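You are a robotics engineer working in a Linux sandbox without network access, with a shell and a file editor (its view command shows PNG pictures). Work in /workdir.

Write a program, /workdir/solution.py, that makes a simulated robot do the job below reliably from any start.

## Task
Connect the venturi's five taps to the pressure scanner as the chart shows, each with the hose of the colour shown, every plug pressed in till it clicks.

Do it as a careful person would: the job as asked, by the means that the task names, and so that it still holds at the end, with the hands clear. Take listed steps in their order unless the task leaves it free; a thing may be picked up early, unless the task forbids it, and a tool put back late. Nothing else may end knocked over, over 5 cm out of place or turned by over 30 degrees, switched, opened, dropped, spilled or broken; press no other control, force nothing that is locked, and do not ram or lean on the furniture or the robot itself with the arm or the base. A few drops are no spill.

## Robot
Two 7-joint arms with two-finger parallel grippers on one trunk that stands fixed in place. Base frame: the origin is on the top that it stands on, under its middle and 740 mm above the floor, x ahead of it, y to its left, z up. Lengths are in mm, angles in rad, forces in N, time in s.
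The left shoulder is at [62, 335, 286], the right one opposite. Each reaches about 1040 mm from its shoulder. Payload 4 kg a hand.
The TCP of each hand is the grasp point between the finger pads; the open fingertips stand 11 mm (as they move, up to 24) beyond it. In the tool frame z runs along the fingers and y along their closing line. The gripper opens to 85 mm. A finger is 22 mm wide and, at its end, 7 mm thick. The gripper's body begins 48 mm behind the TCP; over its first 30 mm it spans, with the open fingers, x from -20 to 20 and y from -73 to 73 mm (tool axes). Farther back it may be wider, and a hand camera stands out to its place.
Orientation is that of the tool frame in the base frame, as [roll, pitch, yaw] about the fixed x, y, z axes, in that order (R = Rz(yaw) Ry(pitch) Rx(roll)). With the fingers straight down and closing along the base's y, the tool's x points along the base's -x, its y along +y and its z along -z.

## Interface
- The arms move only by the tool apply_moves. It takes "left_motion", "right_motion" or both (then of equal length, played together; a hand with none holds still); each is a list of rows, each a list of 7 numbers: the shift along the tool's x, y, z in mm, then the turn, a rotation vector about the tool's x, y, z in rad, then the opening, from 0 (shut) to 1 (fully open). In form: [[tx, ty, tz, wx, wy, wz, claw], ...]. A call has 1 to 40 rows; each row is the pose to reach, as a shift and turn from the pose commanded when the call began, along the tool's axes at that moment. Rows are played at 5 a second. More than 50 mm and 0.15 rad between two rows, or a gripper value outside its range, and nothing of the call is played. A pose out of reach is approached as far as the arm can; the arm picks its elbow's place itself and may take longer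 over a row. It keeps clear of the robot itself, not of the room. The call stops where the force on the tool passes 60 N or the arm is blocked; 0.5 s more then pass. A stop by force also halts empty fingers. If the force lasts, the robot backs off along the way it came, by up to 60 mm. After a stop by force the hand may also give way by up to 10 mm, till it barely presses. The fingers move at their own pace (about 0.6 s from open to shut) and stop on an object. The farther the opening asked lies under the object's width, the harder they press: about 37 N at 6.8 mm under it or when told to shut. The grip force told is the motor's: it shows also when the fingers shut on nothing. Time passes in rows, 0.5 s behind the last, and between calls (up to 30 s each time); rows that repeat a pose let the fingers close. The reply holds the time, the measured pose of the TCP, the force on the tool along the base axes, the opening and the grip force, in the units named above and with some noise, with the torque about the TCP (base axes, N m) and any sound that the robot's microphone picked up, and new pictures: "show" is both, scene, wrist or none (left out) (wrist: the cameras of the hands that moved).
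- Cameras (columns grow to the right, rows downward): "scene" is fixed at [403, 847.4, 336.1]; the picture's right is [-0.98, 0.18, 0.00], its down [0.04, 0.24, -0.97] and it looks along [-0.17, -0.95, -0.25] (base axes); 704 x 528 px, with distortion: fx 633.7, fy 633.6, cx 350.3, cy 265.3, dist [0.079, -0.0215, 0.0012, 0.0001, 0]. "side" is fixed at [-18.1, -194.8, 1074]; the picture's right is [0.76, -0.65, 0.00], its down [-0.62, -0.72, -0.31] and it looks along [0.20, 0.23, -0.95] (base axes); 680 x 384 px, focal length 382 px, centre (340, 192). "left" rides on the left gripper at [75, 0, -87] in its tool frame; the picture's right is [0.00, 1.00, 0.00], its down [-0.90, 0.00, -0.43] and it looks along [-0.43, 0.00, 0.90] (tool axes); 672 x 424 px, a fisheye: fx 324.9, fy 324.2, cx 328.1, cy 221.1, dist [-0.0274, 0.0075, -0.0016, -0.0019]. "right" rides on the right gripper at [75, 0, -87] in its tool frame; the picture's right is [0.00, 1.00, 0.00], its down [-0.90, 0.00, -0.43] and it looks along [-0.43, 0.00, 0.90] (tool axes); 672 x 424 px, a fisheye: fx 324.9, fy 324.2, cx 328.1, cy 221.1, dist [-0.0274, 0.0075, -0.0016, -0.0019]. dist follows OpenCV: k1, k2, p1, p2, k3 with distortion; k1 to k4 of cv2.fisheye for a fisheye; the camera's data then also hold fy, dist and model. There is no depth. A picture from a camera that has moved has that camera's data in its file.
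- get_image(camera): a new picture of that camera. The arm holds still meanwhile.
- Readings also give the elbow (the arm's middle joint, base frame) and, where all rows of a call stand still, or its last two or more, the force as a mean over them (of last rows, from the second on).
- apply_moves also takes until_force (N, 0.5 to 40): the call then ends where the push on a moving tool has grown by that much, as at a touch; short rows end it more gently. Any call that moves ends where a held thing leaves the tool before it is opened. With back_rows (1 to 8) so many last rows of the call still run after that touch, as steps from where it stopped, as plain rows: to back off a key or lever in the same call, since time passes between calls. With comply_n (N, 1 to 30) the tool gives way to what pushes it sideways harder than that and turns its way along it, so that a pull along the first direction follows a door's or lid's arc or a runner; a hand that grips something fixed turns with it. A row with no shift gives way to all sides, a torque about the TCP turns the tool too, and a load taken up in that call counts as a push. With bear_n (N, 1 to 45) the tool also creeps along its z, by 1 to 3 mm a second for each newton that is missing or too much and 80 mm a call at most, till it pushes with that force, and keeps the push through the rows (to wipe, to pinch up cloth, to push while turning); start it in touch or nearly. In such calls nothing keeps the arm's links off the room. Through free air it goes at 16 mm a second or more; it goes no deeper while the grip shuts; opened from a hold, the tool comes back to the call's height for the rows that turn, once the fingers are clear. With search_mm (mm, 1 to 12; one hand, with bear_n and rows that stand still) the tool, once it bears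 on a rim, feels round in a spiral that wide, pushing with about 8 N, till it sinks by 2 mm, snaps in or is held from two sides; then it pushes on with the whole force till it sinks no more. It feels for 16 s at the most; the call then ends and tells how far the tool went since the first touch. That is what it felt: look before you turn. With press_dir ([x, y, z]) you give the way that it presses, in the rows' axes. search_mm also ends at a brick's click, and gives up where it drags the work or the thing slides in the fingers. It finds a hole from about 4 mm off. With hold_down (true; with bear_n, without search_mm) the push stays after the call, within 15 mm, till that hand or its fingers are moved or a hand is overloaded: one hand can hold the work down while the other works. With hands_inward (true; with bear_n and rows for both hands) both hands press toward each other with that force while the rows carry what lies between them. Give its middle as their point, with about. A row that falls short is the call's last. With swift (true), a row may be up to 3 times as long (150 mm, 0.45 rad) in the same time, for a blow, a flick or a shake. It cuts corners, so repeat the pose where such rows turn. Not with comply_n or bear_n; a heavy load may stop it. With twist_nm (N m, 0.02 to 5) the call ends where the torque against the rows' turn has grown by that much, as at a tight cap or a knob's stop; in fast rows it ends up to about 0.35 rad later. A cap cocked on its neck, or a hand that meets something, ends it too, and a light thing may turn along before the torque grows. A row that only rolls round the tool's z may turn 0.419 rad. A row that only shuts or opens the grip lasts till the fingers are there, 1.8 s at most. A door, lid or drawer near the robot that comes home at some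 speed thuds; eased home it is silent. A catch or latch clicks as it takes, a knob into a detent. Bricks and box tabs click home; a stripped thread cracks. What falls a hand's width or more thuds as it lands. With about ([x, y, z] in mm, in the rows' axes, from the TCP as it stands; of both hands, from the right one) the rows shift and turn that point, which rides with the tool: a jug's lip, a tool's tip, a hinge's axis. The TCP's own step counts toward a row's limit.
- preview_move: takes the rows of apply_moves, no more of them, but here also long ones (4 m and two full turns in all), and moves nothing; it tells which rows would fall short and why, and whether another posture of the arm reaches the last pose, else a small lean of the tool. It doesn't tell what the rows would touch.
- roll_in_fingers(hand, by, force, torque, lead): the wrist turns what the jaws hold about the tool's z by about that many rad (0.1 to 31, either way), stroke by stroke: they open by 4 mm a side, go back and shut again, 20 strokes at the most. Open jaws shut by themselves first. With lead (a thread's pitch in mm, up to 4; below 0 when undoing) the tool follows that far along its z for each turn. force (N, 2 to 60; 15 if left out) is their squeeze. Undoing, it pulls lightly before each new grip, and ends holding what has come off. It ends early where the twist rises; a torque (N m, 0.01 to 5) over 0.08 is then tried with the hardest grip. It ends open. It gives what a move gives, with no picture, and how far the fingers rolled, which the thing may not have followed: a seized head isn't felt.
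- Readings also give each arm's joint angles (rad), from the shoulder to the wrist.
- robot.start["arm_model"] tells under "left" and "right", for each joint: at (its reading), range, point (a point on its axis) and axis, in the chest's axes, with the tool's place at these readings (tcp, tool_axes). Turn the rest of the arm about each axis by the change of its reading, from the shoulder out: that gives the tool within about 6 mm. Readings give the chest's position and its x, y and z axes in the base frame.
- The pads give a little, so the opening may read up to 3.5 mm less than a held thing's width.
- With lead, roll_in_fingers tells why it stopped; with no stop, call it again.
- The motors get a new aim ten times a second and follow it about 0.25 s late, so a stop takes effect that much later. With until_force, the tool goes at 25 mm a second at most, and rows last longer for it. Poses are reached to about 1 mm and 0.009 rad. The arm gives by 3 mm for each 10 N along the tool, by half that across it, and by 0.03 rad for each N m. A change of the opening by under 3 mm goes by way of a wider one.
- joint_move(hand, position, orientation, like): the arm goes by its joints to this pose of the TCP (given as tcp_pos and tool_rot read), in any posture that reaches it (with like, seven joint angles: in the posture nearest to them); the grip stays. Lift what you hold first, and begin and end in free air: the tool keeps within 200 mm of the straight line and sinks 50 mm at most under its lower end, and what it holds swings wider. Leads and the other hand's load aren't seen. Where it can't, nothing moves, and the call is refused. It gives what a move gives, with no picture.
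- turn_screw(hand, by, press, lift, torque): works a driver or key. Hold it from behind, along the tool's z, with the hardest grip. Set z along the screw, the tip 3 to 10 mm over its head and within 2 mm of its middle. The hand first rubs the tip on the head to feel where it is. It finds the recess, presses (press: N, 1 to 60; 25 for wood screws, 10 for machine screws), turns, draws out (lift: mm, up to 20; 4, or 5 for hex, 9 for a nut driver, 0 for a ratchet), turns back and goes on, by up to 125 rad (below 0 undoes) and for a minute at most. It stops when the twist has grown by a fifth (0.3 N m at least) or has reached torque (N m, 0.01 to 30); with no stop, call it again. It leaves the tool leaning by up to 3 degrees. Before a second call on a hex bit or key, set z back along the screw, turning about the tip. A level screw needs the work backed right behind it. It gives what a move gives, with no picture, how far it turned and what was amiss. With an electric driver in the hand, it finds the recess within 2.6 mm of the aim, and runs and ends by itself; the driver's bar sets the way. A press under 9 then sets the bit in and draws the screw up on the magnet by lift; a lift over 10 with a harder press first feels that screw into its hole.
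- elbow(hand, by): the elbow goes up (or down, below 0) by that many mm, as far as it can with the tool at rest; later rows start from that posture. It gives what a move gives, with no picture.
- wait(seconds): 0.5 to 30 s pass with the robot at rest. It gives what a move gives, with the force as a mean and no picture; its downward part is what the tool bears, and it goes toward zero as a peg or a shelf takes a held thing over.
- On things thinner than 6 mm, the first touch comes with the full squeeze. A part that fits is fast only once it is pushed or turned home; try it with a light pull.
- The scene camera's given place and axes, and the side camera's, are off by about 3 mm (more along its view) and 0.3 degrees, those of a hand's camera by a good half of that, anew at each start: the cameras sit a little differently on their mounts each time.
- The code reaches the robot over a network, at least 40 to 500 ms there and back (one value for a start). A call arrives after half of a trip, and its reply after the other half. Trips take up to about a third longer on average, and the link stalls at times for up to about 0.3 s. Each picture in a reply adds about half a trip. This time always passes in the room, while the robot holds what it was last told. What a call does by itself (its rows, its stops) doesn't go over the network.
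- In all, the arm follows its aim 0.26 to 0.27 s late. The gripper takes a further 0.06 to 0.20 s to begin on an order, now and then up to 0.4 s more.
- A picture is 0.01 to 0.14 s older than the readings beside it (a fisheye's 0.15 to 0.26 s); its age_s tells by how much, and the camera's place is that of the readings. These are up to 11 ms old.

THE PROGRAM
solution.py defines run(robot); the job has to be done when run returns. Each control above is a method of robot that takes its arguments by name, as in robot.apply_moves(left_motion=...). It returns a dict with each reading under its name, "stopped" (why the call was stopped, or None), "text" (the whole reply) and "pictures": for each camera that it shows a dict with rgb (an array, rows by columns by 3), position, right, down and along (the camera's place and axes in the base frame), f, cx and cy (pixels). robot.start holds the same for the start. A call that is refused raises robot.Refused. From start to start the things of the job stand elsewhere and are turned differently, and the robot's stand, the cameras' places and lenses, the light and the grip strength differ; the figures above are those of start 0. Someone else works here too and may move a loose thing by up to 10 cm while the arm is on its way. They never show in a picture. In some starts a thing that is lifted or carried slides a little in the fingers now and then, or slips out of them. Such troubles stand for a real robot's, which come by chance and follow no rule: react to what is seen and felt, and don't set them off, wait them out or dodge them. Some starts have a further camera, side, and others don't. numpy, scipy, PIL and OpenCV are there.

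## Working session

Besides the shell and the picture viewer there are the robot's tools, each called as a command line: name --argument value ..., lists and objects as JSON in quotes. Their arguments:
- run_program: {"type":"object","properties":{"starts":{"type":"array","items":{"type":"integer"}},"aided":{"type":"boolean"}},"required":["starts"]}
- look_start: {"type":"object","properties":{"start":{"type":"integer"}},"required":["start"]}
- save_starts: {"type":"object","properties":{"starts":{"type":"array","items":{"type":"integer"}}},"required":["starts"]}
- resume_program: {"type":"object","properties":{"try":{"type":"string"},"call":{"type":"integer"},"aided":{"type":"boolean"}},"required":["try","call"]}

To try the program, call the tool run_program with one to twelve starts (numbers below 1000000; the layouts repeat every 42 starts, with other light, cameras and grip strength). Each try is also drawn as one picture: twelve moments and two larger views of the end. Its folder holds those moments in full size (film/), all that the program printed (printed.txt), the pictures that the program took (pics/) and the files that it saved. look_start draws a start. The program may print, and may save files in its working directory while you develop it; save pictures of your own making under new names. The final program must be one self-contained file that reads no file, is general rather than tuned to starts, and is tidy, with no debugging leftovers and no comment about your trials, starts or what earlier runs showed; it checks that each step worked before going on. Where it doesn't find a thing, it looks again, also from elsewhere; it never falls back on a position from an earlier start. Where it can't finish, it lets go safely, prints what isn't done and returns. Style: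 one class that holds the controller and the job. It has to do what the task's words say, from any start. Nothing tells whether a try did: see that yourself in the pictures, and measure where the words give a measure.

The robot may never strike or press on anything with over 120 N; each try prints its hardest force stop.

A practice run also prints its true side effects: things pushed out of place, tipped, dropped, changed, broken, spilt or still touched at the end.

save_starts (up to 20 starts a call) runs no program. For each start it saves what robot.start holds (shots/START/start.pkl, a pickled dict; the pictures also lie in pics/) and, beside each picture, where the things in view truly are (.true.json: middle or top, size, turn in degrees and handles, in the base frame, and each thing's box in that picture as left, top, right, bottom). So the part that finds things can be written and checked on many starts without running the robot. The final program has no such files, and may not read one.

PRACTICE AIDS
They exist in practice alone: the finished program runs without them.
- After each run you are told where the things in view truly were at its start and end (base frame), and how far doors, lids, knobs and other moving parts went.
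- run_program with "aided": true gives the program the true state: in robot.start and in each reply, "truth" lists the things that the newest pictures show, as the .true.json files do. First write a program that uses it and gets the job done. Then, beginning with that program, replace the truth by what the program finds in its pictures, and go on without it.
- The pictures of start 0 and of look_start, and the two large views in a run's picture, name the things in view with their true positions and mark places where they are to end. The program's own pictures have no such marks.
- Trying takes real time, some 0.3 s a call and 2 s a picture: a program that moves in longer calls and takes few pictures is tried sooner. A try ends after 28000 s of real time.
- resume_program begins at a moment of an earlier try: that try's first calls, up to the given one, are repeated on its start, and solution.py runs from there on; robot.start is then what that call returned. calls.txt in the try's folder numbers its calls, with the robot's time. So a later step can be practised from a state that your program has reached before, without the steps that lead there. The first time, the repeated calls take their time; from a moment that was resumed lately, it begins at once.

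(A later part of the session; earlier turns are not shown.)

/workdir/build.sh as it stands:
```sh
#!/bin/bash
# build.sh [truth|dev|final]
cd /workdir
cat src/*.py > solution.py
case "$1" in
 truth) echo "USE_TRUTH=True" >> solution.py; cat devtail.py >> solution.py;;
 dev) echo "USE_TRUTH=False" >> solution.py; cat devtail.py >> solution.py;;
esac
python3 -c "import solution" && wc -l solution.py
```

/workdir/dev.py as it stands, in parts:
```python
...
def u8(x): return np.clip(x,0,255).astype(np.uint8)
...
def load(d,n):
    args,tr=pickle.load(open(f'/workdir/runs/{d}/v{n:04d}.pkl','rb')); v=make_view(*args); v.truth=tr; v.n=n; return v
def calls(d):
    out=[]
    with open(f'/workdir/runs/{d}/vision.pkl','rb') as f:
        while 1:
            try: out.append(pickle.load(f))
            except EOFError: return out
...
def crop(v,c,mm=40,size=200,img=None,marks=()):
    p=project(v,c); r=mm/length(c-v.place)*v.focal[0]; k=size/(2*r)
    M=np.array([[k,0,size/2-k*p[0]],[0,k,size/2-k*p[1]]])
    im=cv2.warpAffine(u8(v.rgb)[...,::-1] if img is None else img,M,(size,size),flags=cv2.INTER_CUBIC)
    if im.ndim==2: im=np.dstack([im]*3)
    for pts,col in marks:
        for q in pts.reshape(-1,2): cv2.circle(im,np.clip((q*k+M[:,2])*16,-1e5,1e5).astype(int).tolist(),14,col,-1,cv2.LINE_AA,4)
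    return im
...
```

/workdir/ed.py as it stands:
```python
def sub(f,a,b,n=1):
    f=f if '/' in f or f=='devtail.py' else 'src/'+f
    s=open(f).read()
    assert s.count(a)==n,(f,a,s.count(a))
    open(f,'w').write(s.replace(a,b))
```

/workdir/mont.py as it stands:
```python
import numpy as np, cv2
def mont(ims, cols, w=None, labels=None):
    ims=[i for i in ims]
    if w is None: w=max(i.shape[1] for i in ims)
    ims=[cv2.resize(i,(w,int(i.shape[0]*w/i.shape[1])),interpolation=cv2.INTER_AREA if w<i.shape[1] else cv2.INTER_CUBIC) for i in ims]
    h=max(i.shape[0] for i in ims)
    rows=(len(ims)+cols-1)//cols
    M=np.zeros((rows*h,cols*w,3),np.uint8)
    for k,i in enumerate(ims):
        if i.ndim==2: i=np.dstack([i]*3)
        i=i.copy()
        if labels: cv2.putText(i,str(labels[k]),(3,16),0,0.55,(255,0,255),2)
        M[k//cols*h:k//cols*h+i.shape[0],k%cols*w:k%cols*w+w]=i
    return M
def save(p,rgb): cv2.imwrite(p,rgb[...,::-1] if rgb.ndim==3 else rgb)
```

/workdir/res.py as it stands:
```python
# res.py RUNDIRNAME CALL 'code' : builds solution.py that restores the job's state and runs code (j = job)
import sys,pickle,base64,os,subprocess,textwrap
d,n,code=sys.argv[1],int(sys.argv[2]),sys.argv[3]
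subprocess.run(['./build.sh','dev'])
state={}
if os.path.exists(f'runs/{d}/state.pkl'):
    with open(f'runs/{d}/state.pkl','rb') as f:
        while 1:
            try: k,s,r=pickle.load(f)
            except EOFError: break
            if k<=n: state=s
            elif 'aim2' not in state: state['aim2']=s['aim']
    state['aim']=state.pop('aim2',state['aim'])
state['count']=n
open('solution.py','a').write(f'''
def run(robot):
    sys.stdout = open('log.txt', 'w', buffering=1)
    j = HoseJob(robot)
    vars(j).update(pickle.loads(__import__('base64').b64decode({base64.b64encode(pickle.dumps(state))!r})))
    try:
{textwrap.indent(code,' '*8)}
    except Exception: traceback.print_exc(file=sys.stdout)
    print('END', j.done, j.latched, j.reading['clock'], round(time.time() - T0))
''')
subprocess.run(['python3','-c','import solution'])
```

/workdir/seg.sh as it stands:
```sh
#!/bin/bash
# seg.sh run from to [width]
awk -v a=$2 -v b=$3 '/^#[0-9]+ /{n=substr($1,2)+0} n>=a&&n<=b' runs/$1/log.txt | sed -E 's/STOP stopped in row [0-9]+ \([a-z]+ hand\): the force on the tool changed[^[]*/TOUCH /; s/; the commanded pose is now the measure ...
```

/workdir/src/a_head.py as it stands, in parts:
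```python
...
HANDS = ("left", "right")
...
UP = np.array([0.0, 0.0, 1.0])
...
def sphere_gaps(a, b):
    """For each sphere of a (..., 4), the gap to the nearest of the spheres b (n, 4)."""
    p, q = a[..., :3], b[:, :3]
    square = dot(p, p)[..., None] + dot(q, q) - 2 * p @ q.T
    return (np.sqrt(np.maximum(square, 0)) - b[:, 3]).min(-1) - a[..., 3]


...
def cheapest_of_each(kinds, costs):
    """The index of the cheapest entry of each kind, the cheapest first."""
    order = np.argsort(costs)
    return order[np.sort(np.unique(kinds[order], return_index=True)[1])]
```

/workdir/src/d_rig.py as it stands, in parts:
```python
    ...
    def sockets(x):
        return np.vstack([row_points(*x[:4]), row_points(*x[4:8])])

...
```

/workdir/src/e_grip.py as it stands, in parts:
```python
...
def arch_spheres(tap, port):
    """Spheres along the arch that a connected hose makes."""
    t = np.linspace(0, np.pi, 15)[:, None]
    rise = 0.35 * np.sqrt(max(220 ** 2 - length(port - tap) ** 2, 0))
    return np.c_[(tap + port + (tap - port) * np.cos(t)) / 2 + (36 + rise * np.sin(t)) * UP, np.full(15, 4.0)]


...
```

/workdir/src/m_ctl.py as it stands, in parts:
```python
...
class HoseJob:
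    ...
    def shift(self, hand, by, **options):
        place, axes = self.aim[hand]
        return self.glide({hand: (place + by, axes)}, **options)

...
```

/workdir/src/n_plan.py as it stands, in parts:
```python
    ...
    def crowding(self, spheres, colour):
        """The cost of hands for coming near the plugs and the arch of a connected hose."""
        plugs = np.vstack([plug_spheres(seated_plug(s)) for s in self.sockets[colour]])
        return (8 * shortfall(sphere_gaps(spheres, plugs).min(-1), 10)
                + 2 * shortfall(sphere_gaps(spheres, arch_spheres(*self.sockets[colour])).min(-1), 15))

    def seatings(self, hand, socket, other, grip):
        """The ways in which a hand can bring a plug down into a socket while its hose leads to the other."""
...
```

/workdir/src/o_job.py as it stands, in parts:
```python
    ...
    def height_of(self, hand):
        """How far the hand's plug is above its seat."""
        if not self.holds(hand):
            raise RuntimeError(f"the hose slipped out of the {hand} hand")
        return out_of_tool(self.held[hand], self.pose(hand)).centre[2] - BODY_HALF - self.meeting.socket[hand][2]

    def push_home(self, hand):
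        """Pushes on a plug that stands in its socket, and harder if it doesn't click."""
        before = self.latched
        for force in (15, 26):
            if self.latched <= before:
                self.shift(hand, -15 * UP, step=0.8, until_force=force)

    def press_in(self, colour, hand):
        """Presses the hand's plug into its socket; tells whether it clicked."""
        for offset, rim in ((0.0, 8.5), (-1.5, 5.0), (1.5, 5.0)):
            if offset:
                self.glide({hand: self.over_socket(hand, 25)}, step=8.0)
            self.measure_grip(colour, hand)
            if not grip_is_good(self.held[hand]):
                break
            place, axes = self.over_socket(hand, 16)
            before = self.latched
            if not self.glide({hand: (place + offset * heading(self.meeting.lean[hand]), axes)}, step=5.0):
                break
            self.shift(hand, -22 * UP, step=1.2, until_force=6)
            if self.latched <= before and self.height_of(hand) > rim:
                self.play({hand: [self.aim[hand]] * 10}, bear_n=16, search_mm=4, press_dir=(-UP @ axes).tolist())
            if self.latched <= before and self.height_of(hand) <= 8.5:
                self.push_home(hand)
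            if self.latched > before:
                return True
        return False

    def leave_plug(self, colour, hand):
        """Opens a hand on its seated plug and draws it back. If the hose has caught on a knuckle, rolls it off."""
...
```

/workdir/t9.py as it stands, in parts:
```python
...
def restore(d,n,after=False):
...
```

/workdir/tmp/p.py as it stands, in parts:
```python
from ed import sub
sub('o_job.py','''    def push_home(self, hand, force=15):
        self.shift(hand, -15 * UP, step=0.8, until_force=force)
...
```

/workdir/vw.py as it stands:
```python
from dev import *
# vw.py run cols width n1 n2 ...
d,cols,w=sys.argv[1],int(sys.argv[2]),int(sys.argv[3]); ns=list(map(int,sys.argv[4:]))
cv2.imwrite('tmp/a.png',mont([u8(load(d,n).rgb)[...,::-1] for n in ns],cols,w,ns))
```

```bash
cd /workdir && cat > e18.py <<'E'
from dev import *
for d in sorted(glob.glob('runs/020_start*')):
    d=d[5:]
    print(d,[(a[0][1],a[3]) if a[3]!=150 else a[0][1] for name,a,r in calls(d) if name=='hanging_plug' and not r])
E
python3 e18.py
```

```text
020_start45 []
020_start46 [531, (537, 25)]
020_start47 [423, 425, 427, 429, 445, 447, 449, 451, 488, 490, 492, 494, 503, 505, 507, 509, 544, 546, 548, 550, 556, 558, 560, 562, 591, 593, 595, 597, 604, 606, 608, 610, 654, 656, 658, 660, 670, 690, 692, 694, 696, 740, 748, 750, 752, 754, 764, 777, 779, 781, 783, 813, 815, 817, 819, 827, 829, 831, 833, 870, 872, 874, 876, 883, 891, 893, 895, 897]
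020_start48 []
020_start52 []
020_start53 [(279, 40), 450]
020_start55 []
020_start56 []
```

```bash
cd /workdir && python3 vw.py 020_start47 3 460 423 488 544 591 654 748; ls runs/020_start47 | grep -E 'v0(39|40|45|46|47)'
```

```text
v0394.pkl
v0396.pkl
v0398.pkl
v0400.pkl
v0402.pkl
v0405.pkl
v0406.pkl
v0451.pkl
v0465.pkl
v0471.pkl
v0473.pkl
v0477.pkl
v0479.pkl
```

View /workdir/tmp/a.png

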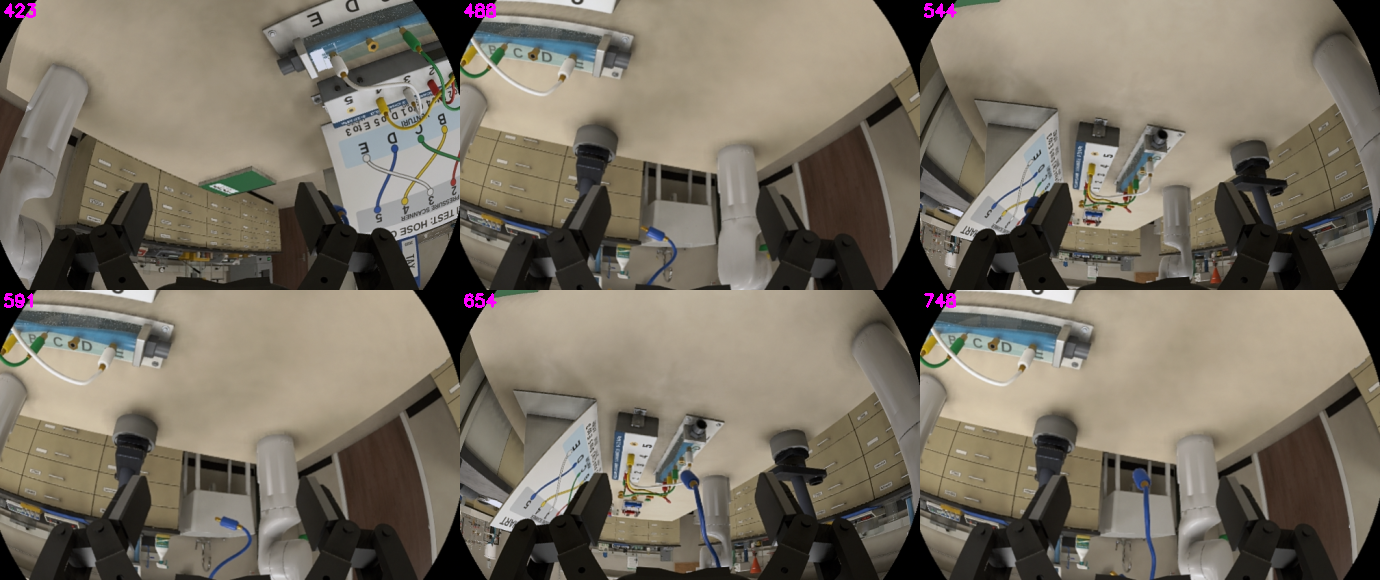

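```bash
cd /workdir && ./seg.sh 020_start47 313 410 170 | grep -E "hanging|>>|Setback|held|plan_carry|plug_near"; ./seg.sh 020_start47 450 900 130 | grep -E "plug_near|hanging_plug \{|until_force': 6"; python3 vw.py 020_start47 3 460 $(ls runs/020_start47 | grep -E '^v0(347|348|349|35[0-3]|402|405|406|465)' | sed -E 's/v0*([0-9]+).pkl/\1/')
```

```text
>> take_other_end [blue right]
 = held_plug {centre=[ 0.3 0.15 25.19] axis=[0.68 0.01 0.73] score=0.95} 
 = hanging_plug {centre=[ 244.42 -157.41 178.17] axis=[-0.12 -0.21 -0.97] score=0.85} 
 = hanging_plug {centre=[ 244.61 -157.43 178.27] axis=[-0.12 -0.21 -0.97] score=0.83} 
 = hanging_plug {centre=[ 236.97 -106.83 177.37] axis=[-0.09 -0.18 -0.98] score=0.82} 
 = hanging_plug {centre=[ 237.94 -108.73 178.66] axis=[-0.1 -0.2 -0.98] score=0.81} 
 = hanging_plug {centre=[ 239.03 -108.19 178.99] axis=[-0.1 -0.2 -0.97] score=0.89} 
 = held_plug {centre=[ 5.94 -0.07 19.68] axis=[ 0.62 -0.03 0.79] score=0.88} 
 = held_plug {centre=[ 0.28 0.13 24.92] axis=[0.7 0. 0.72] score=0.85} 
>> plug_in [blue]
 = plan_carry {left:315.00 right:180.00} 
Setback: EMULATED SLIP left [380. 45. 111.]
Setback: the hands were stopped on their way to the sockets
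>> withdraw []
>> take_other_end [blue right]
 = held_plug {centre=[ 1.75 -0.06 23. ] axis=[0.99 0. 0.14] score=0.78} 
Setback: EMULATED SLIP right [303. -32. 358.]
Setback: the right arm was stopped on its way
>> withdraw []
>> pick [blue]
 = plug_near {centre=[ 413.83 -185.26 7.09] axis=[ 0.94 -0.34 -0.03] score=0.65} 
 = plug_near {centre=[ 413.38 -185.22 6.5 ] axis=[ 0.94 -0.34 -0.06] score=0.62} 
 = held_plug {centre=[ 0.95 -0.04 23.08] axis=[0.4 0. 0.92] score=0.83} 
>> take_other_end [blue left]
 = held_plug {centre=[ 2.11 -0.03 21.23] axis=[0.37 0. 0.93] score=0.85} 
 = hanging_plug {centre=[297.93 -92.88 188.68] axis=[ 0.3 0.65 -0.7 ] score=0.73} 
 = hanging_plug {centre=[295.21 -84.08 186.13] axis=[ 0.33 0.62 -0.71] score=0.75} 
 = hanging_plug {centre=[ 335.87 -152.18 181.92] axis=[ 0.3 0.67 -0.68] score=0.61} 
 = hanging_plug {centre=[ 336.01 -153.85 182.36] axis=[ 0.3 0.66 -0.69] score=0.60} 
 = hanging_plug {centre=[ 336.39 -157.52 184.07] axis=[ 0.28 0.66 -0.7 ] score=0.75} 
 = hanging_plug {centre=[ 336.43 -157.84 183.92] axis=[ 0.29 0.66 -0.69] score=0.77} 
 = hanging_plug {centre=[ 336.34 -157.25 183.95] axis=[ 0.29 0.65 -0.7 ] score=0.70} 
 = held_plug {centre=[ 5.79 0.02 23.44] axis=[ 0.55 -0.01 0.84] score=0.68} 
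 = held_plug {centre=[ 2.16 0.03 21.06] axis=[0.37 0. 0.93] score=0.86} 
>> plug_in [blue]
>> let_go [left]
>> take_other_end [blue right]
 = held_plug {centre=[ 6.22 0.05 22.57] axis=[ 0.52 -0.01 0.85] score=0.65} 
 = hanging_plug {centre=[ 129.73 -112.17 175.19] axis=[-0.4 0.59 -0.7 ] score=0.84} 
 = hanging_plug {centre=[ 132.57 -111.65 176.16] axis=[-0.43 0.57 -0.7 ] score=0.83} 
 = hanging_plug {centre=[ 244.78 -109.11 182.59] axis=[-0.44 0.57 -0.69] score=0.82} 
 = hanging_plug {centre=[ 246.51 -109.76 182.11] axis=[-0.45 0.57 -0.69] score=0.84} 
 = hanging_plug {centre=[ 247.16 -109.14 182.24] axis=[-0.45 0.56 -0.7 ] score=0.88} 
 = held_plug {centre=[ 4.59 -0.05 21.42] axis=[ 0.61 -0.02 0.79] score=0.82} 
 = held_plug {centre=[ 7.1 0. 20.86] axis=[ 0.53 -0.01 0.85] score=0.85} 
>> plug_in [blue]
>> let_go [right]
>> take_other_end [blue left]
 = held_plug {centre=[ 4.9 -0.02 20.78] axis=[ 0.59 -0.02 0.81] score=0.84} 
#457 1001s apply l [ 319.9 -180.3 40.9] F[ 1. -1. 0.] w15.6 {'until_force': 6} 
 = plug_near {centre=[ 304.14 -182.25 7.25] axis=[ 0.54 -0.84 -0.03] score=0.70} 
 = plug_near {centre=[ 303.82 -182.15 6.91] axis=[ 0.54 -0.84 -0.06] score=0.68} 
#515 1132s apply r [ 320. -179.7 44.1] F[-1. -0. 2.] w15.3 {'until_force': 6} TOUCH 
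 = plug_near {centre=[ 216.4 -109.78 7.34] axis=[ 0.89 0.45 -0.01] score=0.89} 
 = plug_near {centre=[ 216.3 -110.13 7.1 ] axis=[ 0.9 0.45 -0.01] score=0.84} 
#566 1233s apply l [ 320. -180.3 39.6] F[ 0. -1. -0.] w15.4 {'until_force': 6} 
 = plug_near {centre=[ 450.27 -246.2 7.19] axis=[ 0.36 0.93 -0.05] score=0.87} 
 = plug_near {centre=[ 450.33 -245.92 6.81] axis=[ 0.36 0.93 -0.12] score=0.93} 
#616 1342s apply r [ 319.9 -180.3 41.8] F[-0. -0. 0.] w15.5 {'until_force': 6} TOUCH 
 = plug_near {centre=[ 206.17 -111.49 7.21] axis=[ 0.81 0.59 -0.01] score=0.85} 
 = plug_near {centre=[ 206.18 -111.72 7.01] axis=[ 0.81 0.59 -0.01] score=0.83} 
 = hanging_plug {centre=[ 355.43 -152.32 212.68] axis=[ 0.35 0.7 -0.62] score=0.78} 
 = hanging_plug {centre=[ 357.66 -153.23 211.8 ] axis=[ 0.27 0.75 -0.6 ] score=0.77} 
 = hanging_plug {centre=[159.65 42.6 202.76] axis=[-0.42 -0.43 -0.8 ] score=0.58} 
 = hanging_plug {centre=[207.08 14.01 211.9 ] axis=[-0.76 -0.14 -0.64] score=0.78} 
 = hanging_plug {centre=[208.45 13.14 212.17] axis=[-0.77 -0.13 -0.63] score=0.78} 
#707 1609s apply l [ 319.9 -180.2 40.3] F[-0. 1. 0.] w15.9 {'until_force': 6} 
 = plug_near {centre=[ 326.6 -154.22 7.73] axis=[ 0.56 -0.83 -0. ] score=0.94} 
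 = plug_near {centre=[ 326.15 -154.28 7.89] axis=[ 0.56 -0.83 -0. ] score=0.91} 
 = hanging_plug {centre=[161.68 -18.64 203.35] axis=[-0.13 -0.71 -0.69] score=0.84} 
 = hanging_plug {centre=[163.17 -18.76 203.99] axis=[-0.15 -0.71 -0.69] score=0.85} 
 = hanging_plug {centre=[182.92 10.28 198.48] axis=[-0.33 -0.62 -0.72] score=0.67} 
 = hanging_plug {centre=[198.95 7.09 202.03] axis=[-0.38 -0.63 -0.68] score=0.84} 
 = hanging_plug {centre=[198.68 7.16 201.97] axis=[-0.39 -0.62 -0.68] score=0.83} 
#789 1786s apply r [ 320.4 -180.4 42.4] F[1. 0. 1.] w15.5 {'until_force': 6} TOUCH 
 = plug_near {centre=[ 426.59 -274.38 7.23] axis=[ 0.59 0.81 -0.03] score=0.66} 
 = plug_near {centre=[ 426.53 -274.69 6.91] axis=[ 0.58 0.81 -0.06] score=0.66} 
#839 1899s apply r [ 319.8 -180.3 42. ] F[-0. 0. 1.] w15.5 {'until_force': 6} TOUCH 
 = plug_near {centre=[ 188.43 -128.62 8.29] axis=[0.61 0.79 0.06] score=0.84} 
 = plug_near {centre=[ 188.89 -128.34 9.34] axis=[0.6 0.78 0.18] score=0.84} 
 = hanging_plug {centre=[323.36 12.03 206.99] axis=[-0.78 0.05 -0.62] score=0.63} 
 = hanging_plug {centre=[330.57 -15.16 210.79] axis=[-0.82 0.09 -0.56] score=0.83} 
 = hanging_plug {centre=[330. -12.65 210.41] axis=[-0.82 0.08 -0.56] score=0.83} 
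 = hanging_plug {centre=[287.36 -33.85 212.87] axis=[-0.81 -0.09 -0.58] score=0.67} 
 = hanging_plug {centre=[285.14 -28.68 211.32] axis=[-0.79 -0.27 -0.54] score=0.81} 
```

View /workdir/tmp/a.png

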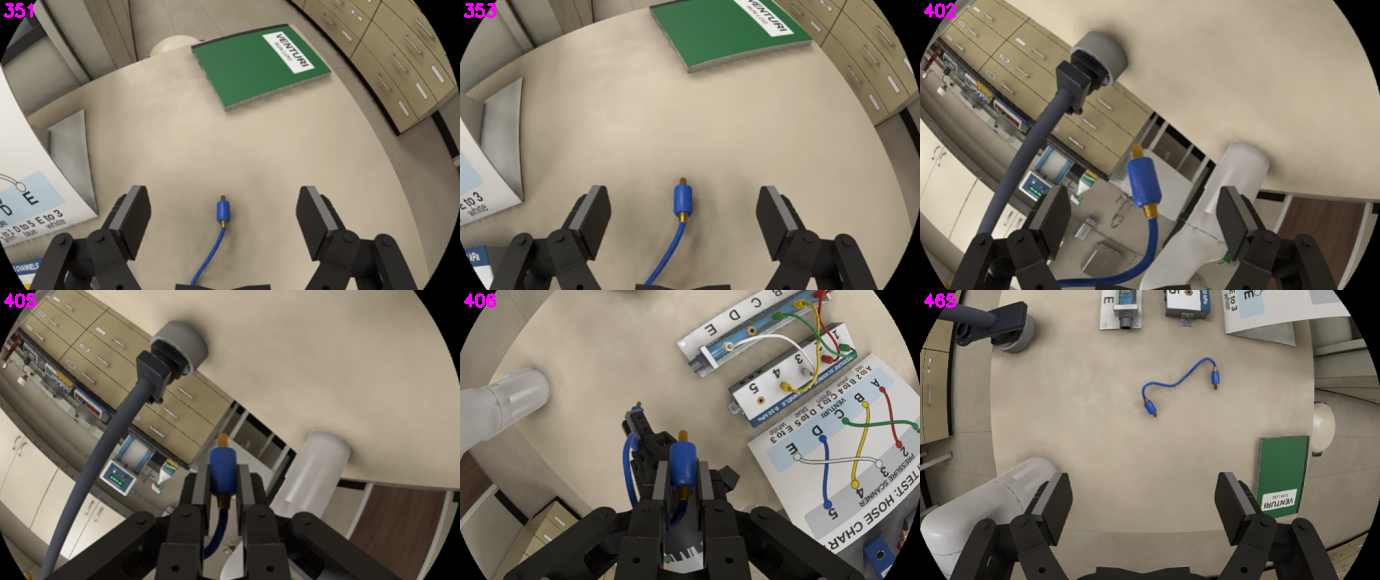

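```bash
cd /workdir && ./seg.sh 020_start55 395 460 190 | grep -v joint; ls runs/020_start55 | tail -5; grep -c "plan_carry" runs/0{17,18,20}_start*/log.txt | tr '\n' ' ' | sed 's/runs\///g; s/\/log.txt//g'
```

```text
 = hanging_plug {centre=[251. -45.88 169.26] axis=[-0.04 0.17 -0.98] score=0.79} 
#404 1001s wait 
 = hanging_plug {centre=[251.93 -47.36 170.05] axis=[-0.05 0.19 -0.98] score=0.78} 
#406 1005s apply l [ 135.5 -153.1 359.9] F[-0. -1. 0.] w15.9 
 = hanging_plug {centre=[ 241.22 -116.09 180.88] axis=[-0.05 0.2 -0.98] score=0.79} 
#408 1007s wait 
 = hanging_plug {centre=[ 241.21 -115.73 180.98] axis=[-0.05 0.2 -0.98] score=0.78} 
#410 1010s apply r [ 276.8 -157.2 212.9] F[-0. 0. -0.] w85.1 
 = hanging_plug {centre=[ 243.86 -119.08 182.9 ] axis=[-0.06 0.21 -0.98] score=0.78} 
#412 1013s wait 
 = hanging_plug {centre=[ 244.2 -119.35 182.97] axis=[-0.06 0.21 -0.98] score=0.77} 
#414 1015s apply r [ 251.1 -126.5 200.1] F[-1. 0. 1.] w85.1 
 = hanging_plug {centre=[ 244.5 -119.94 183.35] axis=[-0.07 0.22 -0.97] score=0.78} 
#416 1018s apply r [ 251.7 -127.8 199.9] F[ 0. -0. 0.] w85.1 
#417 1020s apply r [ 251.6 -127.8 199.8] F[-0. 0. -1.] w15.9 
 = held_plug {centre=[ 5.4 0.27 17.66] axis=[0.6 0.01 0.8 ] score=0.75} 
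 = held_plug {centre=[-0.16 -0.1 24.37] axis=[ 0.73 -0.02 0.68] score=0.90} 
>> plug_in [blue]
 = plan_carry {left:232.50 right:307.50} 
#420 1026s apply l [243.9 90.4 197.3] F[ 0. -2. -1.] w15.9 r [378.1 44.6 196.8] F[0. 0. 0.] w15.9 
#421 1029s apply l [244.2 90.6 110.9] F[-0. 1. 1.] w15.9 r [379. 45.6 108.6] F[-0. 1. -1.] w15.9 
>> press_in [blue right]
 = held_plug {centre=[ 5.4 0.23 17.71] axis=[0.62 0.01 0.78] score=0.84} 
#423 1031s apply r [379.7 44.7 95. ] F[1. 0. 0.] w15.9 
#424 1035s apply r [379. 44.6 84.7] F[ 0. 1. -1.] w15.9 {'until_force': 6} TOUCH 
 = height_of 5.31 
 = height_of 5.31 
#425 1039s apply r [379.1 44.3 79. ] F[0. 0. 1.] w15.9 {'until_force': 15} TOUCH ['heard: snap']
 = press_in True 
>> press_in [blue left]
 = held_plug {centre=[-0.08 -0.06 24.12] axis=[ 0.74 -0.01 0.68] score=0.82} 
#427 1042s apply l [244.2 89.5 97.3] F[ 0. -0. 3.] w15.9 
#428 1045s apply l [243.9 90.3 89.5] F[1. 1. 2.] w15.9 {'until_force': 6} TOUCH 
 = height_of 9.27 
#429 1063s apply l [245.4 93.1 85. ] F[-3. 5. 8.] w15.8 {'bear_n': 16} ['the left tool went since the first touch: [1.4, 2.7, -4.5]']
 = height_of 5.09 
#430 1066s apply l [244.9 91.9 84.9] F[-3. 2. 5.] w16.0 {'until_force': 15} TOUCH 
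#431 1071s apply l [243.9 91.7 82.6] F[-1. 1. 6.] w16.0 {'until_force': 26} TOUCH ['heard: snap']
 = press_in True 
>> leave_plug [blue right]
#432 1073s apply r [379. 44.2 79.1] F[0. 0. 1.] w29.8 
#433 1078s apply r [405.9 8.9 139.7] F[-0. -0. -1.] w29.8 {'until_force': 5} 
>> leave_plug [blue left]
#434 1081s apply l [244.1 92.8 84.5] F[-2. 3. 4.] w29.5 
#435 1086s apply l [213.5 56.9 140.7] F[ 0. -0. -0.] w29.7 {'until_force': 5} 
>> withdraw []
#436 1088s apply l [214.3 56.8 247.8] F[0. 0. 0.] w29.7 r [406.9 8.9 249.9] F[-0. 0. 1.] w29.8 
#437 1090s apply l [214.3 56.8 247.5] F[-0. 1. 0.] w85.1 r [406.8 8.9 249.4] F[-0. -0. 0.] w84.8 
>> check_plugs []
>> plugged_sockets []
#441 1101s wait 
#445 1112s wait 
#449 1120s wait 
 = plugged_sockets {red:[[255.13 269.94 50.87] [375.06 214.79 49.14]] yellow:[[255.06 214.94 50.87] [374.96 104.79 49.14]] green:[[255. 159.94 50.87] [375.1 269.79 49.14]] blue:[[254.93 104.
All five hoses are connected.
END ['red', 'white', 'yellow', 'green', 'blue'] 10 1127.2 1993
v0426.pkl
v0442.pkl
v0446.pkl
v0450.pkl
vision.pkl
017_start0:5 017_start15:5 017_start16:5 017_start17:5 017_start18:5 017_start19:5 017_start20:5 017_start21:5 017_start22:5 017_start23:5 017_start24:5 017_start25:5 018_start1:5 018_start26:5 018_start27:5 018_start42:5 018_start44:5 018_start54:5 018_start57:5 018_start65:5 018_start66:6 018_start7:5 018_start8:5 018_start9:5 020_start45:5 020_start46:5 020_start47:5 020_start48:6 020_start52:5 020_start53:6 020_start55:5 020_start56:5 
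```

```bash
cd /workdir && python3 - <<'E'
from dev import *
for n in (426,442,450):
    v=load('020_start55',n)
    for t in v.truth:
        if 'plug' in t['name']: print(n,t['name'],t['centre'],t.get('tilt'),{k:x for k,x in t.items() if k not in('name','centre','tilt','size','box','yaw','corners','handles')})
ims=[crop(load('020_start55',n),np.array([255,85,65.]),70,420) for n in (442,446)]+[cv2.resize(u8(load('020_start55',426).rgb)[...,::-1],(666,420))]
cv2.imwrite('tmp/a.png',np.hstack(ims))
E
```

```text
426 red hose plug [255.0, 270.0, 57.0] 1 {'foot_top_z': [38.0, 76.0]}
426 red hose plug [375.0, 215.0, 55.0] 2 {'foot_top_z': [36.0, 75.0]}
426 yellow hose plug [255.0, 215.0, 57.0] 1 {'foot_top_z': [38.0, 76.0]}
426 yellow hose plug [375.0, 105.0, 55.0] 1 {'foot_top_z': [36.0, 74.0]}
426 green hose plug [255.0, 160.0, 57.0] 1 {'foot_top_z': [38.0, 76.0]}
426 green hose plug [375.0, 269.0, 55.0] 2 {'foot_top_z': [36.0, 75.0]}
426 blue hose plug [375.0, 50.0, 55.0] 1 {'foot_top_z': [36.0, 74.0]}
426 blue hose plug [256.0, 105.0, 88.0] 1 {'foot_top_z': [69.0, 107.0]}
426 white hose plug [375.0, 160.0, 55.0] 1 {'foot_top_z': [36.0, 74.0]}
426 white hose plug [255.0, 50.0, 57.0] 1 {'foot_top_z': [38.0, 76.0]}
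442 red hose plug [255.0, 270.0, 57.0] 1 {'foot_top_z': [38.0, 76.0]}
442 red hose plug [375.0, 215.0, 55.0] 2 {'foot_top_z': [36.0, 75.0]}
442 yellow hose plug [255.0, 215.0, 57.0] 1 {'foot_top_z': [38.0, 76.0]}
442 yellow hose plug [375.0, 105.0, 55.0] 1 {'foot_top_z': [36.0, 74.0]}
442 green hose plug [255.0, 160.0, 57.0] 1 {'foot_top_z': [38.0, 76.0]}
442 green hose plug [375.0, 269.0, 55.0] 2 {'foot_top_z': [36.0, 75.0]}
442 blue hose plug [375.0, 50.0, 55.0] 1 {'foot_top_z': [36.0, 74.0]}
442 blue hose plug [256.0, 105.0, 60.0] 2 {'foot_top_z': [41.0, 80.0]}
442 white hose plug [375.0, 160.0, 55.0] 2 {'foot_top_z': [36.0, 75.0]}
442 white hose plug [255.0, 50.0, 58.0] 1 {'foot_top_z': [39.0, 77.0]}
450 red hose plug [255.0, 270.0, 57.0] 1 {'foot_top_z': [38.0, 76.0]}
450 red hose plug [375.0, 215.0, 55.0] 2 {'foot_top_z': [36.0, 75.0]}
450 yellow hose plug [255.0, 215.0, 57.0] 1 {'foot_top_z': [38.0, 76.0]}
450 yellow hose plug [375.0, 105.0, 55.0] 1 {'foot_top_z': [36.0, 74.0]}
450 green hose plug [255.0, 160.0, 57.0] 1 {'foot_top_z': [38.0, 76.0]}
450 green hose plug [375.0, 269.0, 55.0] 2 {'foot_top_z': [36.0, 75.0]}
450 blue hose plug [375.0, 50.0, 55.0] 1 {'foot_top_z': [36.0, 74.0]}
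450 blue hose plug [256.0, 105.0, 60.0] 2 {'foot_top_z': [41.0, 80.0]}
450 white hose plug [375.0, 160.0, 55.0] 2 {'foot_top_z': [36.0, 75.0]}
450 white hose plug [255.0, 50.0, 58.0] 1 {'foot_top_z': [39.0, 77.0]}
```

View /workdir/tmp/a.png

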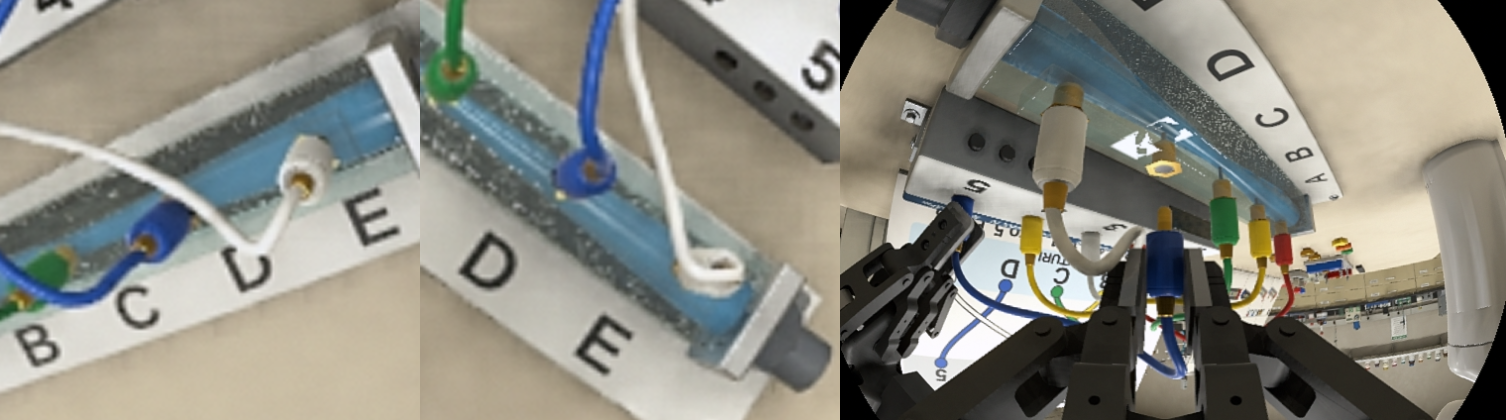

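```bash
cd /workdir && cat t9.py | head -30; cat > e18.py <<'E'
import re,glob,numpy as np
out=[]
for f in sorted(glob.glob('runs/0[12][780]_start*/log.txt')):
    if not re.search('01[78]|020',f): continue
    z=h=None
    for l in open(f):
        m=re.match(r'#(\d+) \d+s apply . \[\s*\S+\s+\S+\s+([\d.]+)\s*\] F\[\s*\S+\s+\S+\s+(\S+?)\s*\]',l)
        if l.startswith('>> press_in'): who=l[12:].strip(); first=None; n=0
        if m and 'who' in dir():
            z=float(m[2]); n+=1
            if first is None: first=float(m[3])
            if 'snap' in l and h is not None: out.append((round(h[0]-(h[1]-z),1),first,n,f[5:-8],m[1],who)); h=None
        m=re.search(r'= height_of .* -> (\S+)',l)
        if m: h=float(m[1]),z
v=np.array([o[0] for o in out]); print(len(v),np.percentile(v,[0,5,25,50,75,95,100]))
for o in sorted(out)[-12:]: print(o)
print([o for o in out if o[1]>=2 or o[2]>3])
E
python3 e18.py
```

```text
import sys,pickle,time
exec(open('solution.py').read())
from mock import *
SAVE=False
def restore(d,n,after=False):
    i=int(d.split('start')[1])
    m=Mock(globals(),i); m.start['text']=m.r['text']=''; m.start['stopped']=m.r['stopped']=None
    j=HoseJob(m)
    with open(f'runs/{d}/state.pkl','rb') as f:
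        while 1:
            try: k,s,r=pickle.load(f)
            except EOFError: break
            if k<=n: state,R=s,r
    vars(j).update(state); m.r=dict(R,text='',stopped=None); j.reading=m.r; j.aim={h:j.pose(h) for h in HANDS}
    return j,m
def slack(self,hand,q,floor=TRAVEL_FLOOR):
    arm, other, width = self.arms[hand], self.body(OTHER[hand]), self.width(hand)
    if self.held[OTHER[hand]]:
        other = np.vstack([other, hanging_spheres(*self.pose(OTHER[hand]), self.held[OTHER[hand]]) - [0, 0, 0, 25]])
    place, axes, points, _ = forward(arm, q)
    spheres = hand_spheres(place, axes, width)
    terms = [self.clearance(hand, q, width, other) - 20,self.clearance(hand, q, width) - 20,self.clearance(hand, q, width,self.body(OTHER[hand])) - 20, (spheres[..., 2] - spheres[..., 3]).min(1) - floor,
             (box_distance(spheres[..., :3], self.boxes[0]) - spheres[..., 3]).min(1) - 70,
             points[:, 3, 2] - 380, (70 if self.held[hand] else 100) - angle(axes[:, :, 2], -UP)]
    return np.stack(terms, 1)
if __name__=='__main__':
  for d,n,kind in (('015_start5',232,0),('015_start13',234,0),('015_start13',237,0),('015_start15',334,1),('015_start6',368,1)):
    j,m=restore(d,n); print(d,n,'start',j.pose('right')[0],j.joints('right'),slack(j,'right',j.joints('right')))
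    if not kind: g=j.meeting.start['right']; print('  goal',forward(j.arms['right'],g)[0],g,slack(j,'right',g))
    res=[]
319 [-2.6 -0.9 -0.5 -0.3  0.   0.5  2.7]
(0.7, 0.0, 3, '018_start26', '351', '[blue left]')
(0.7, -0.0, 3, '018_start27', '131', '[white left]')
(0.7, 0.0, 3, '018_start42', '376', '[blue right]')
(0.7, -0.0, 3, '018_start8', '143', '[white left]')
(0.7, 1.0, 3, '018_start8', '147', '[white right]')
(0.8, -1.0, 3, '017_start22', '75', '[white left]')
(0.8, 0.0, 3, '017_start17', '85', '[red left]')
(0.8, 0.0, 3, '017_start22', '327', '[blue left]')
(0.9, 1.0, 3, '017_start21', '137', '[white left]')
(1.3, -1.0, 4, '020_start46', '76', '[white left]')
(1.5, 1.0, 3, '017_start23', '282', '[yellow right]')
(2.7, 3.0, 5, '020_start55', '431', '[blue left]')
[(-0.4, 1.0, 4, '017_start0', '376', '[blue right]'), (-2.5, -1.0, 5, '017_start17', '148', '[white left]'), (-2.2, -0.0, 4, '017_start17', '211', '[yellow right]'), (0.5, -1.0, 4, '017_start20', '79', '[white left]'), (-1.2, -0.0, 4, '017_start20', '346', '[blue left]'), (-2.6, 0.0, 4, '017_start22', '262', '[green left]'), (-0.2, -0.0, 4, '017_start23', '400', '[blue left]'), (-0.9, 0.0, 4, '017_start24', '327', '[blue right]'), (0.4, -0.0, 10, '017_start25', '149', '[white right]'), (-0.9, 0.0, 4, '018_start26', '100', '[red left]'), (-0.2, 0.0, 4, '018_start26', '225', '[yellow right]'), (-0.2, -1.0, 4, '018_start27', '266', '[green left]'), (-1.8, -1.0, 4, '018_start42', '98', '[red left]'), (0.4, 0.0, 5, '018_start42', '163', '[white right]'), (-0.0, 0.0, 4, '018_start44', '75', '[red right]'), (-0.3, -1.0, 4, '018_start66', '356', '[blue left]'), (-0.5, 1.0, 4, '018_start7', '209', '[yellow right]'), (-0.8, -0.0, 4, '018_start7', '318', '[green right]'), (-0.0, 1.0, 4, '018_start7', '377', '[blue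 right]'), (1.3, -1.0, 4, '020_start46', '76', '[white left]'), (-0.7, 0.0, 4, '020_start46', '420', '[blue left]'), (-0.2, 0.0, 4, '020_start48', '378', '[yellow right]'), (2.7, 3.0, 5, '020_start55', '431', '[blue left]'), (-0.8, -0.0, 4, '020_start56', '165', '[red left]')]
```

```bash
cd /workdir && python3 - <<'E'
from ed import sub
sub('o_job.py','''                self.push_home(hand)
            if self.latched > before:
                return True
''','''                self.push_home(hand)
            if self.latched > before and self.height_of(hand) > 1:
                self.shift(hand, -10 * UP, step=0.8, until_force=18)
            if self.latched > before:
                return True
''')
sub('o_job.py','''"""Presses the hand's plug into its socket; tells whether it clicked."""''','''"""Presses the hand's plug into its socket, down to its seat; tells whether it clicked."""''')
E
./build.sh dev; cat > e18.py <<'E'
from t9 import *
j,m=restore('020_start55',419)
print(j.meeting.lean,j.meeting.socket,j.meeting.cost)
for hand in HANDS:
  for s,o in itertools.permutations(j.sockets['blue']):
    w=j.seatings(hand,s,o,j.held[hand]); k=cheapest_of_each(w.lean,w.cost); k=k[np.argsort(w.lean[k])]
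    print(hand,s); print(np.array([w.lean[k],w.cost[k],sum(j.crowding(w.spheres[k],c) for c in j.done),sphere_gaps(w.spheres[k],arch_spheres(*j.sockets['white'])).min(-1)]).round(1))
E
python3 e18.py; python3 res.py 020_start55 431 'print(j.height_of("left")); j.shift("left",-10*UP,step=0.8,until_force=18); print(j.height_of("left")); [j.leave_plug("blue",h) for h in HANDS[::-1]]'
```

```text
1642 solution.py
1642 solution.pyTraceback (most recent call last):
  File "/workdir/e18.py", line 2, in <module>
    j,m=restore('020_start55',419)
        ~~~~~~~^^^^^^^^^^^^^^^^^^^
  File "/workdir/t9.py", line 7, in restore
    m=Mock(globals(),i); m.start['text']=m.r['text']=''; m.start['stopped']=m.r['stopped']=None
  File "/workdir/mock.py", line 6, in __init__
    s.G=G; s.start=pickle.load(open(f'/workdir/shots/{i}/start.pkl','rb')); s.r=dict(s.start)
                               ~~~~^^^^^^^^^^^^^^^^^^^^^^^^^^^^^^^^^^^^^^
FileNotFoundError: [Errno 2] No such file or directory: '/workdir/shots/55/start.pkl'
```

resume_program --try "020_start55" --call 431

```text
start 55: the program ran to its end; ended at 1097 s after 5 calls; force stops 0; side effects: none; picture: runs/021_start55/film.png
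truly, at the start (base frame, mm): red pressure hose middle [247.0, -275.0, 5.0]; red hose plug middle [132.0, -258.0, 8.0], turned -86.0 degrees; red hose plug middle [355.0, -234.0, 8.0], turned -81.0 degrees; yellow pressure hose middle [279.0, -351.0, 4.0]; yellow hose plug middle [162.0, -355.0, 8.0], turned -75.0 degrees; yellow hose plug middle [382.0, -295.0, 8.0], turned -75.0 degrees; green pressure hose middle [271.0, -87.0, 4.0]; green hose plug middle [154.0, -76.0, 8.0], turned -82.0 degrees; green hose plug middle [380.0, -45.0, 8.0], turned -82.0 degrees; blue pressure hose middle [331.0, -235.0, 4.0]; blue hose plug middle [214.0, -220.0, 8.0], turned -84.0 degrees; blue hose plug middle [441.0, -196.0, 8.0], turned -84.0 degrees; white pressure hose middle [389.0, -141.0, 4.0]; white hose plug middle [294.0, -74.0, 8.0], turned -112.0 degrees; white hose plug middle [505.0, -158.0, 8.0], turned -112.0 degrees; venturi logbook middle [628.0, -340.0, 7.0], turned -177.0 degrees
truly, at the end (base frame, mm): red pressure hose middle [276.0, -100.0, 4.0]; red hose plug middle [295.0, 12.0, 8.0], turned -165.0 degrees; red hose plug middle [303.0, -212.0, 8.0], turned -176.0 degrees; yellow pressure hose middle [328.0, 171.0, 104.0]; yellow hose plug middle [255.0, 215.0, 57.0], turned -45.0 degrees; yellow hose plug middle [375.0, 105.0, 60.0], turned 108.0 degrees; green pressure hose middle [344.0, 206.0, 100.0]; green hose plug middle [251.0, 160.0, 60.0], turned -51.0 degrees; green hose plug middle [375.0, 269.0, 55.0], turned -12.0 degrees; blue pressure hose middle [315.0, 100.0, 107.0]; blue hose plug middle [375.0, 50.0, 55.0], turned 137.0 degrees; blue hose plug middle [255.0, 104.0, 58.0], turned 134.0 degrees; white pressure hose middle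 [487.0, -152.0, 4.0]; white hose plug middle [374.0, -180.0, 8.0], turned -63.0 degrees; white hose plug middle [573.0, -74.0, 8.0], turned -60.0 degrees; hose chart middle [559.0, 220.0, 133.0], turned -85.0 degrees
```

```bash
cd /workdir; grep -n "height_of(hand) > 1" src/o_job.py; ./seg.sh 021_start55 0 500 160 | head; head -3 runs/021_start55/log.txt | cut -c1-100; sed -i "s/i=int(d.split('start')\[1\])/i=int(d.split('start')[1])%42/" t9.py; ./build.sh dev; python3 e18.py
```

```text
256:            if self.latched > before and self.height_of(hand) > 1:
 = height_of -5.25 
-5.246799223337852
#432 1083s apply l [243.9 88.3 74.4] F[0. 3. 1.] w15.6 {'until_force': 18} TOUCH 
 = height_of -5.18 
-5.178139798018172
>> leave_plug [blue right]
#433 1085s apply r [379.2 44.2 77.7] F[-1. 0. -0.] w29.7 
#434 1090s apply r [407.2 8. 138.1] F[-0. 0. -0.] w29.7 {'until_force': 5} 
>> leave_plug [blue left]
#435 1092s apply l [243.2 87.7 74.8] F[0. 0. 0.] w29.7 
  = height_of [left] -> -5.25 (0.0s)
-5.246799223337852
#432 1083s apply l [243.9  88.3  74.4] F[0. 3. 1.] w15.6 {'until_force': 18} STOP stopped in row 9 (
1642 solution.py
{'left': np.float64(195.0), 'right': np.float64(285.0)} {'left': array([254.93, 104.94,  50.87]), 'right': array([374.92,  49.79,  49.14])} 6.080223304506305
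left [254.93 104.94  50.87]
[[  0.   15.   30.   45.   60.  195.  210.  225.  240.  255.  270.  285.  300.  315.  330.  345. ]
 [ 24.1  16.4  10.1   5.4   3.1   4.    1.    0.2   0.7   2.9   6.6  11.9  18.7  26.8  36.3  33.3]
 [ 19.4  18.5  44.9  48.   39.9   0.9  11.4  17.1  13.2   8.7   4.5   5.6  13.5  18.1  15.8  13.4]
 [-12.9 -16.1 -13.9  -8.6 -10.5   5.   -7.3  -7.5  -4.2 -10.7  -7.4  -4.6  -6.8 -13.   -9.7 -15.7]]
left [374.92  49.79  49.14]
[[ 45.   60.   75.   90.  105.  180.  195.  210.  225.  240.  255.  270.  285. ]
 [  1.5   0.7   2.9   7.5  16.3  25.6  16.6  10.3   5.4   2.1   0.4   0.3   1.5]
 [ 19.8  22.2  13.4  25.2  29.9  15.6   5.5   3.3   0.4   0.    0.    0.    0. ]
 [  3.8  -9.6  -8.4 -13.5 -14.6 -14.7  -9.9  -4.1   8.   26.1  44.   60.7  77.2]]Traceback (most recent call last):
  File "/workdir/e18.py", line 6, in <module>
    w=j.seatings(hand,s,o,j.held[hand]); k=cheapest_of_each(w.lean,w.cost); k=k[np.argsort(w.lean[k])]
  File "<string>", line 1027, in seatings
  File "<string>", line 476, in holding_pose
AttributeError: 'NoneType' object has no attribute 'axis'
```

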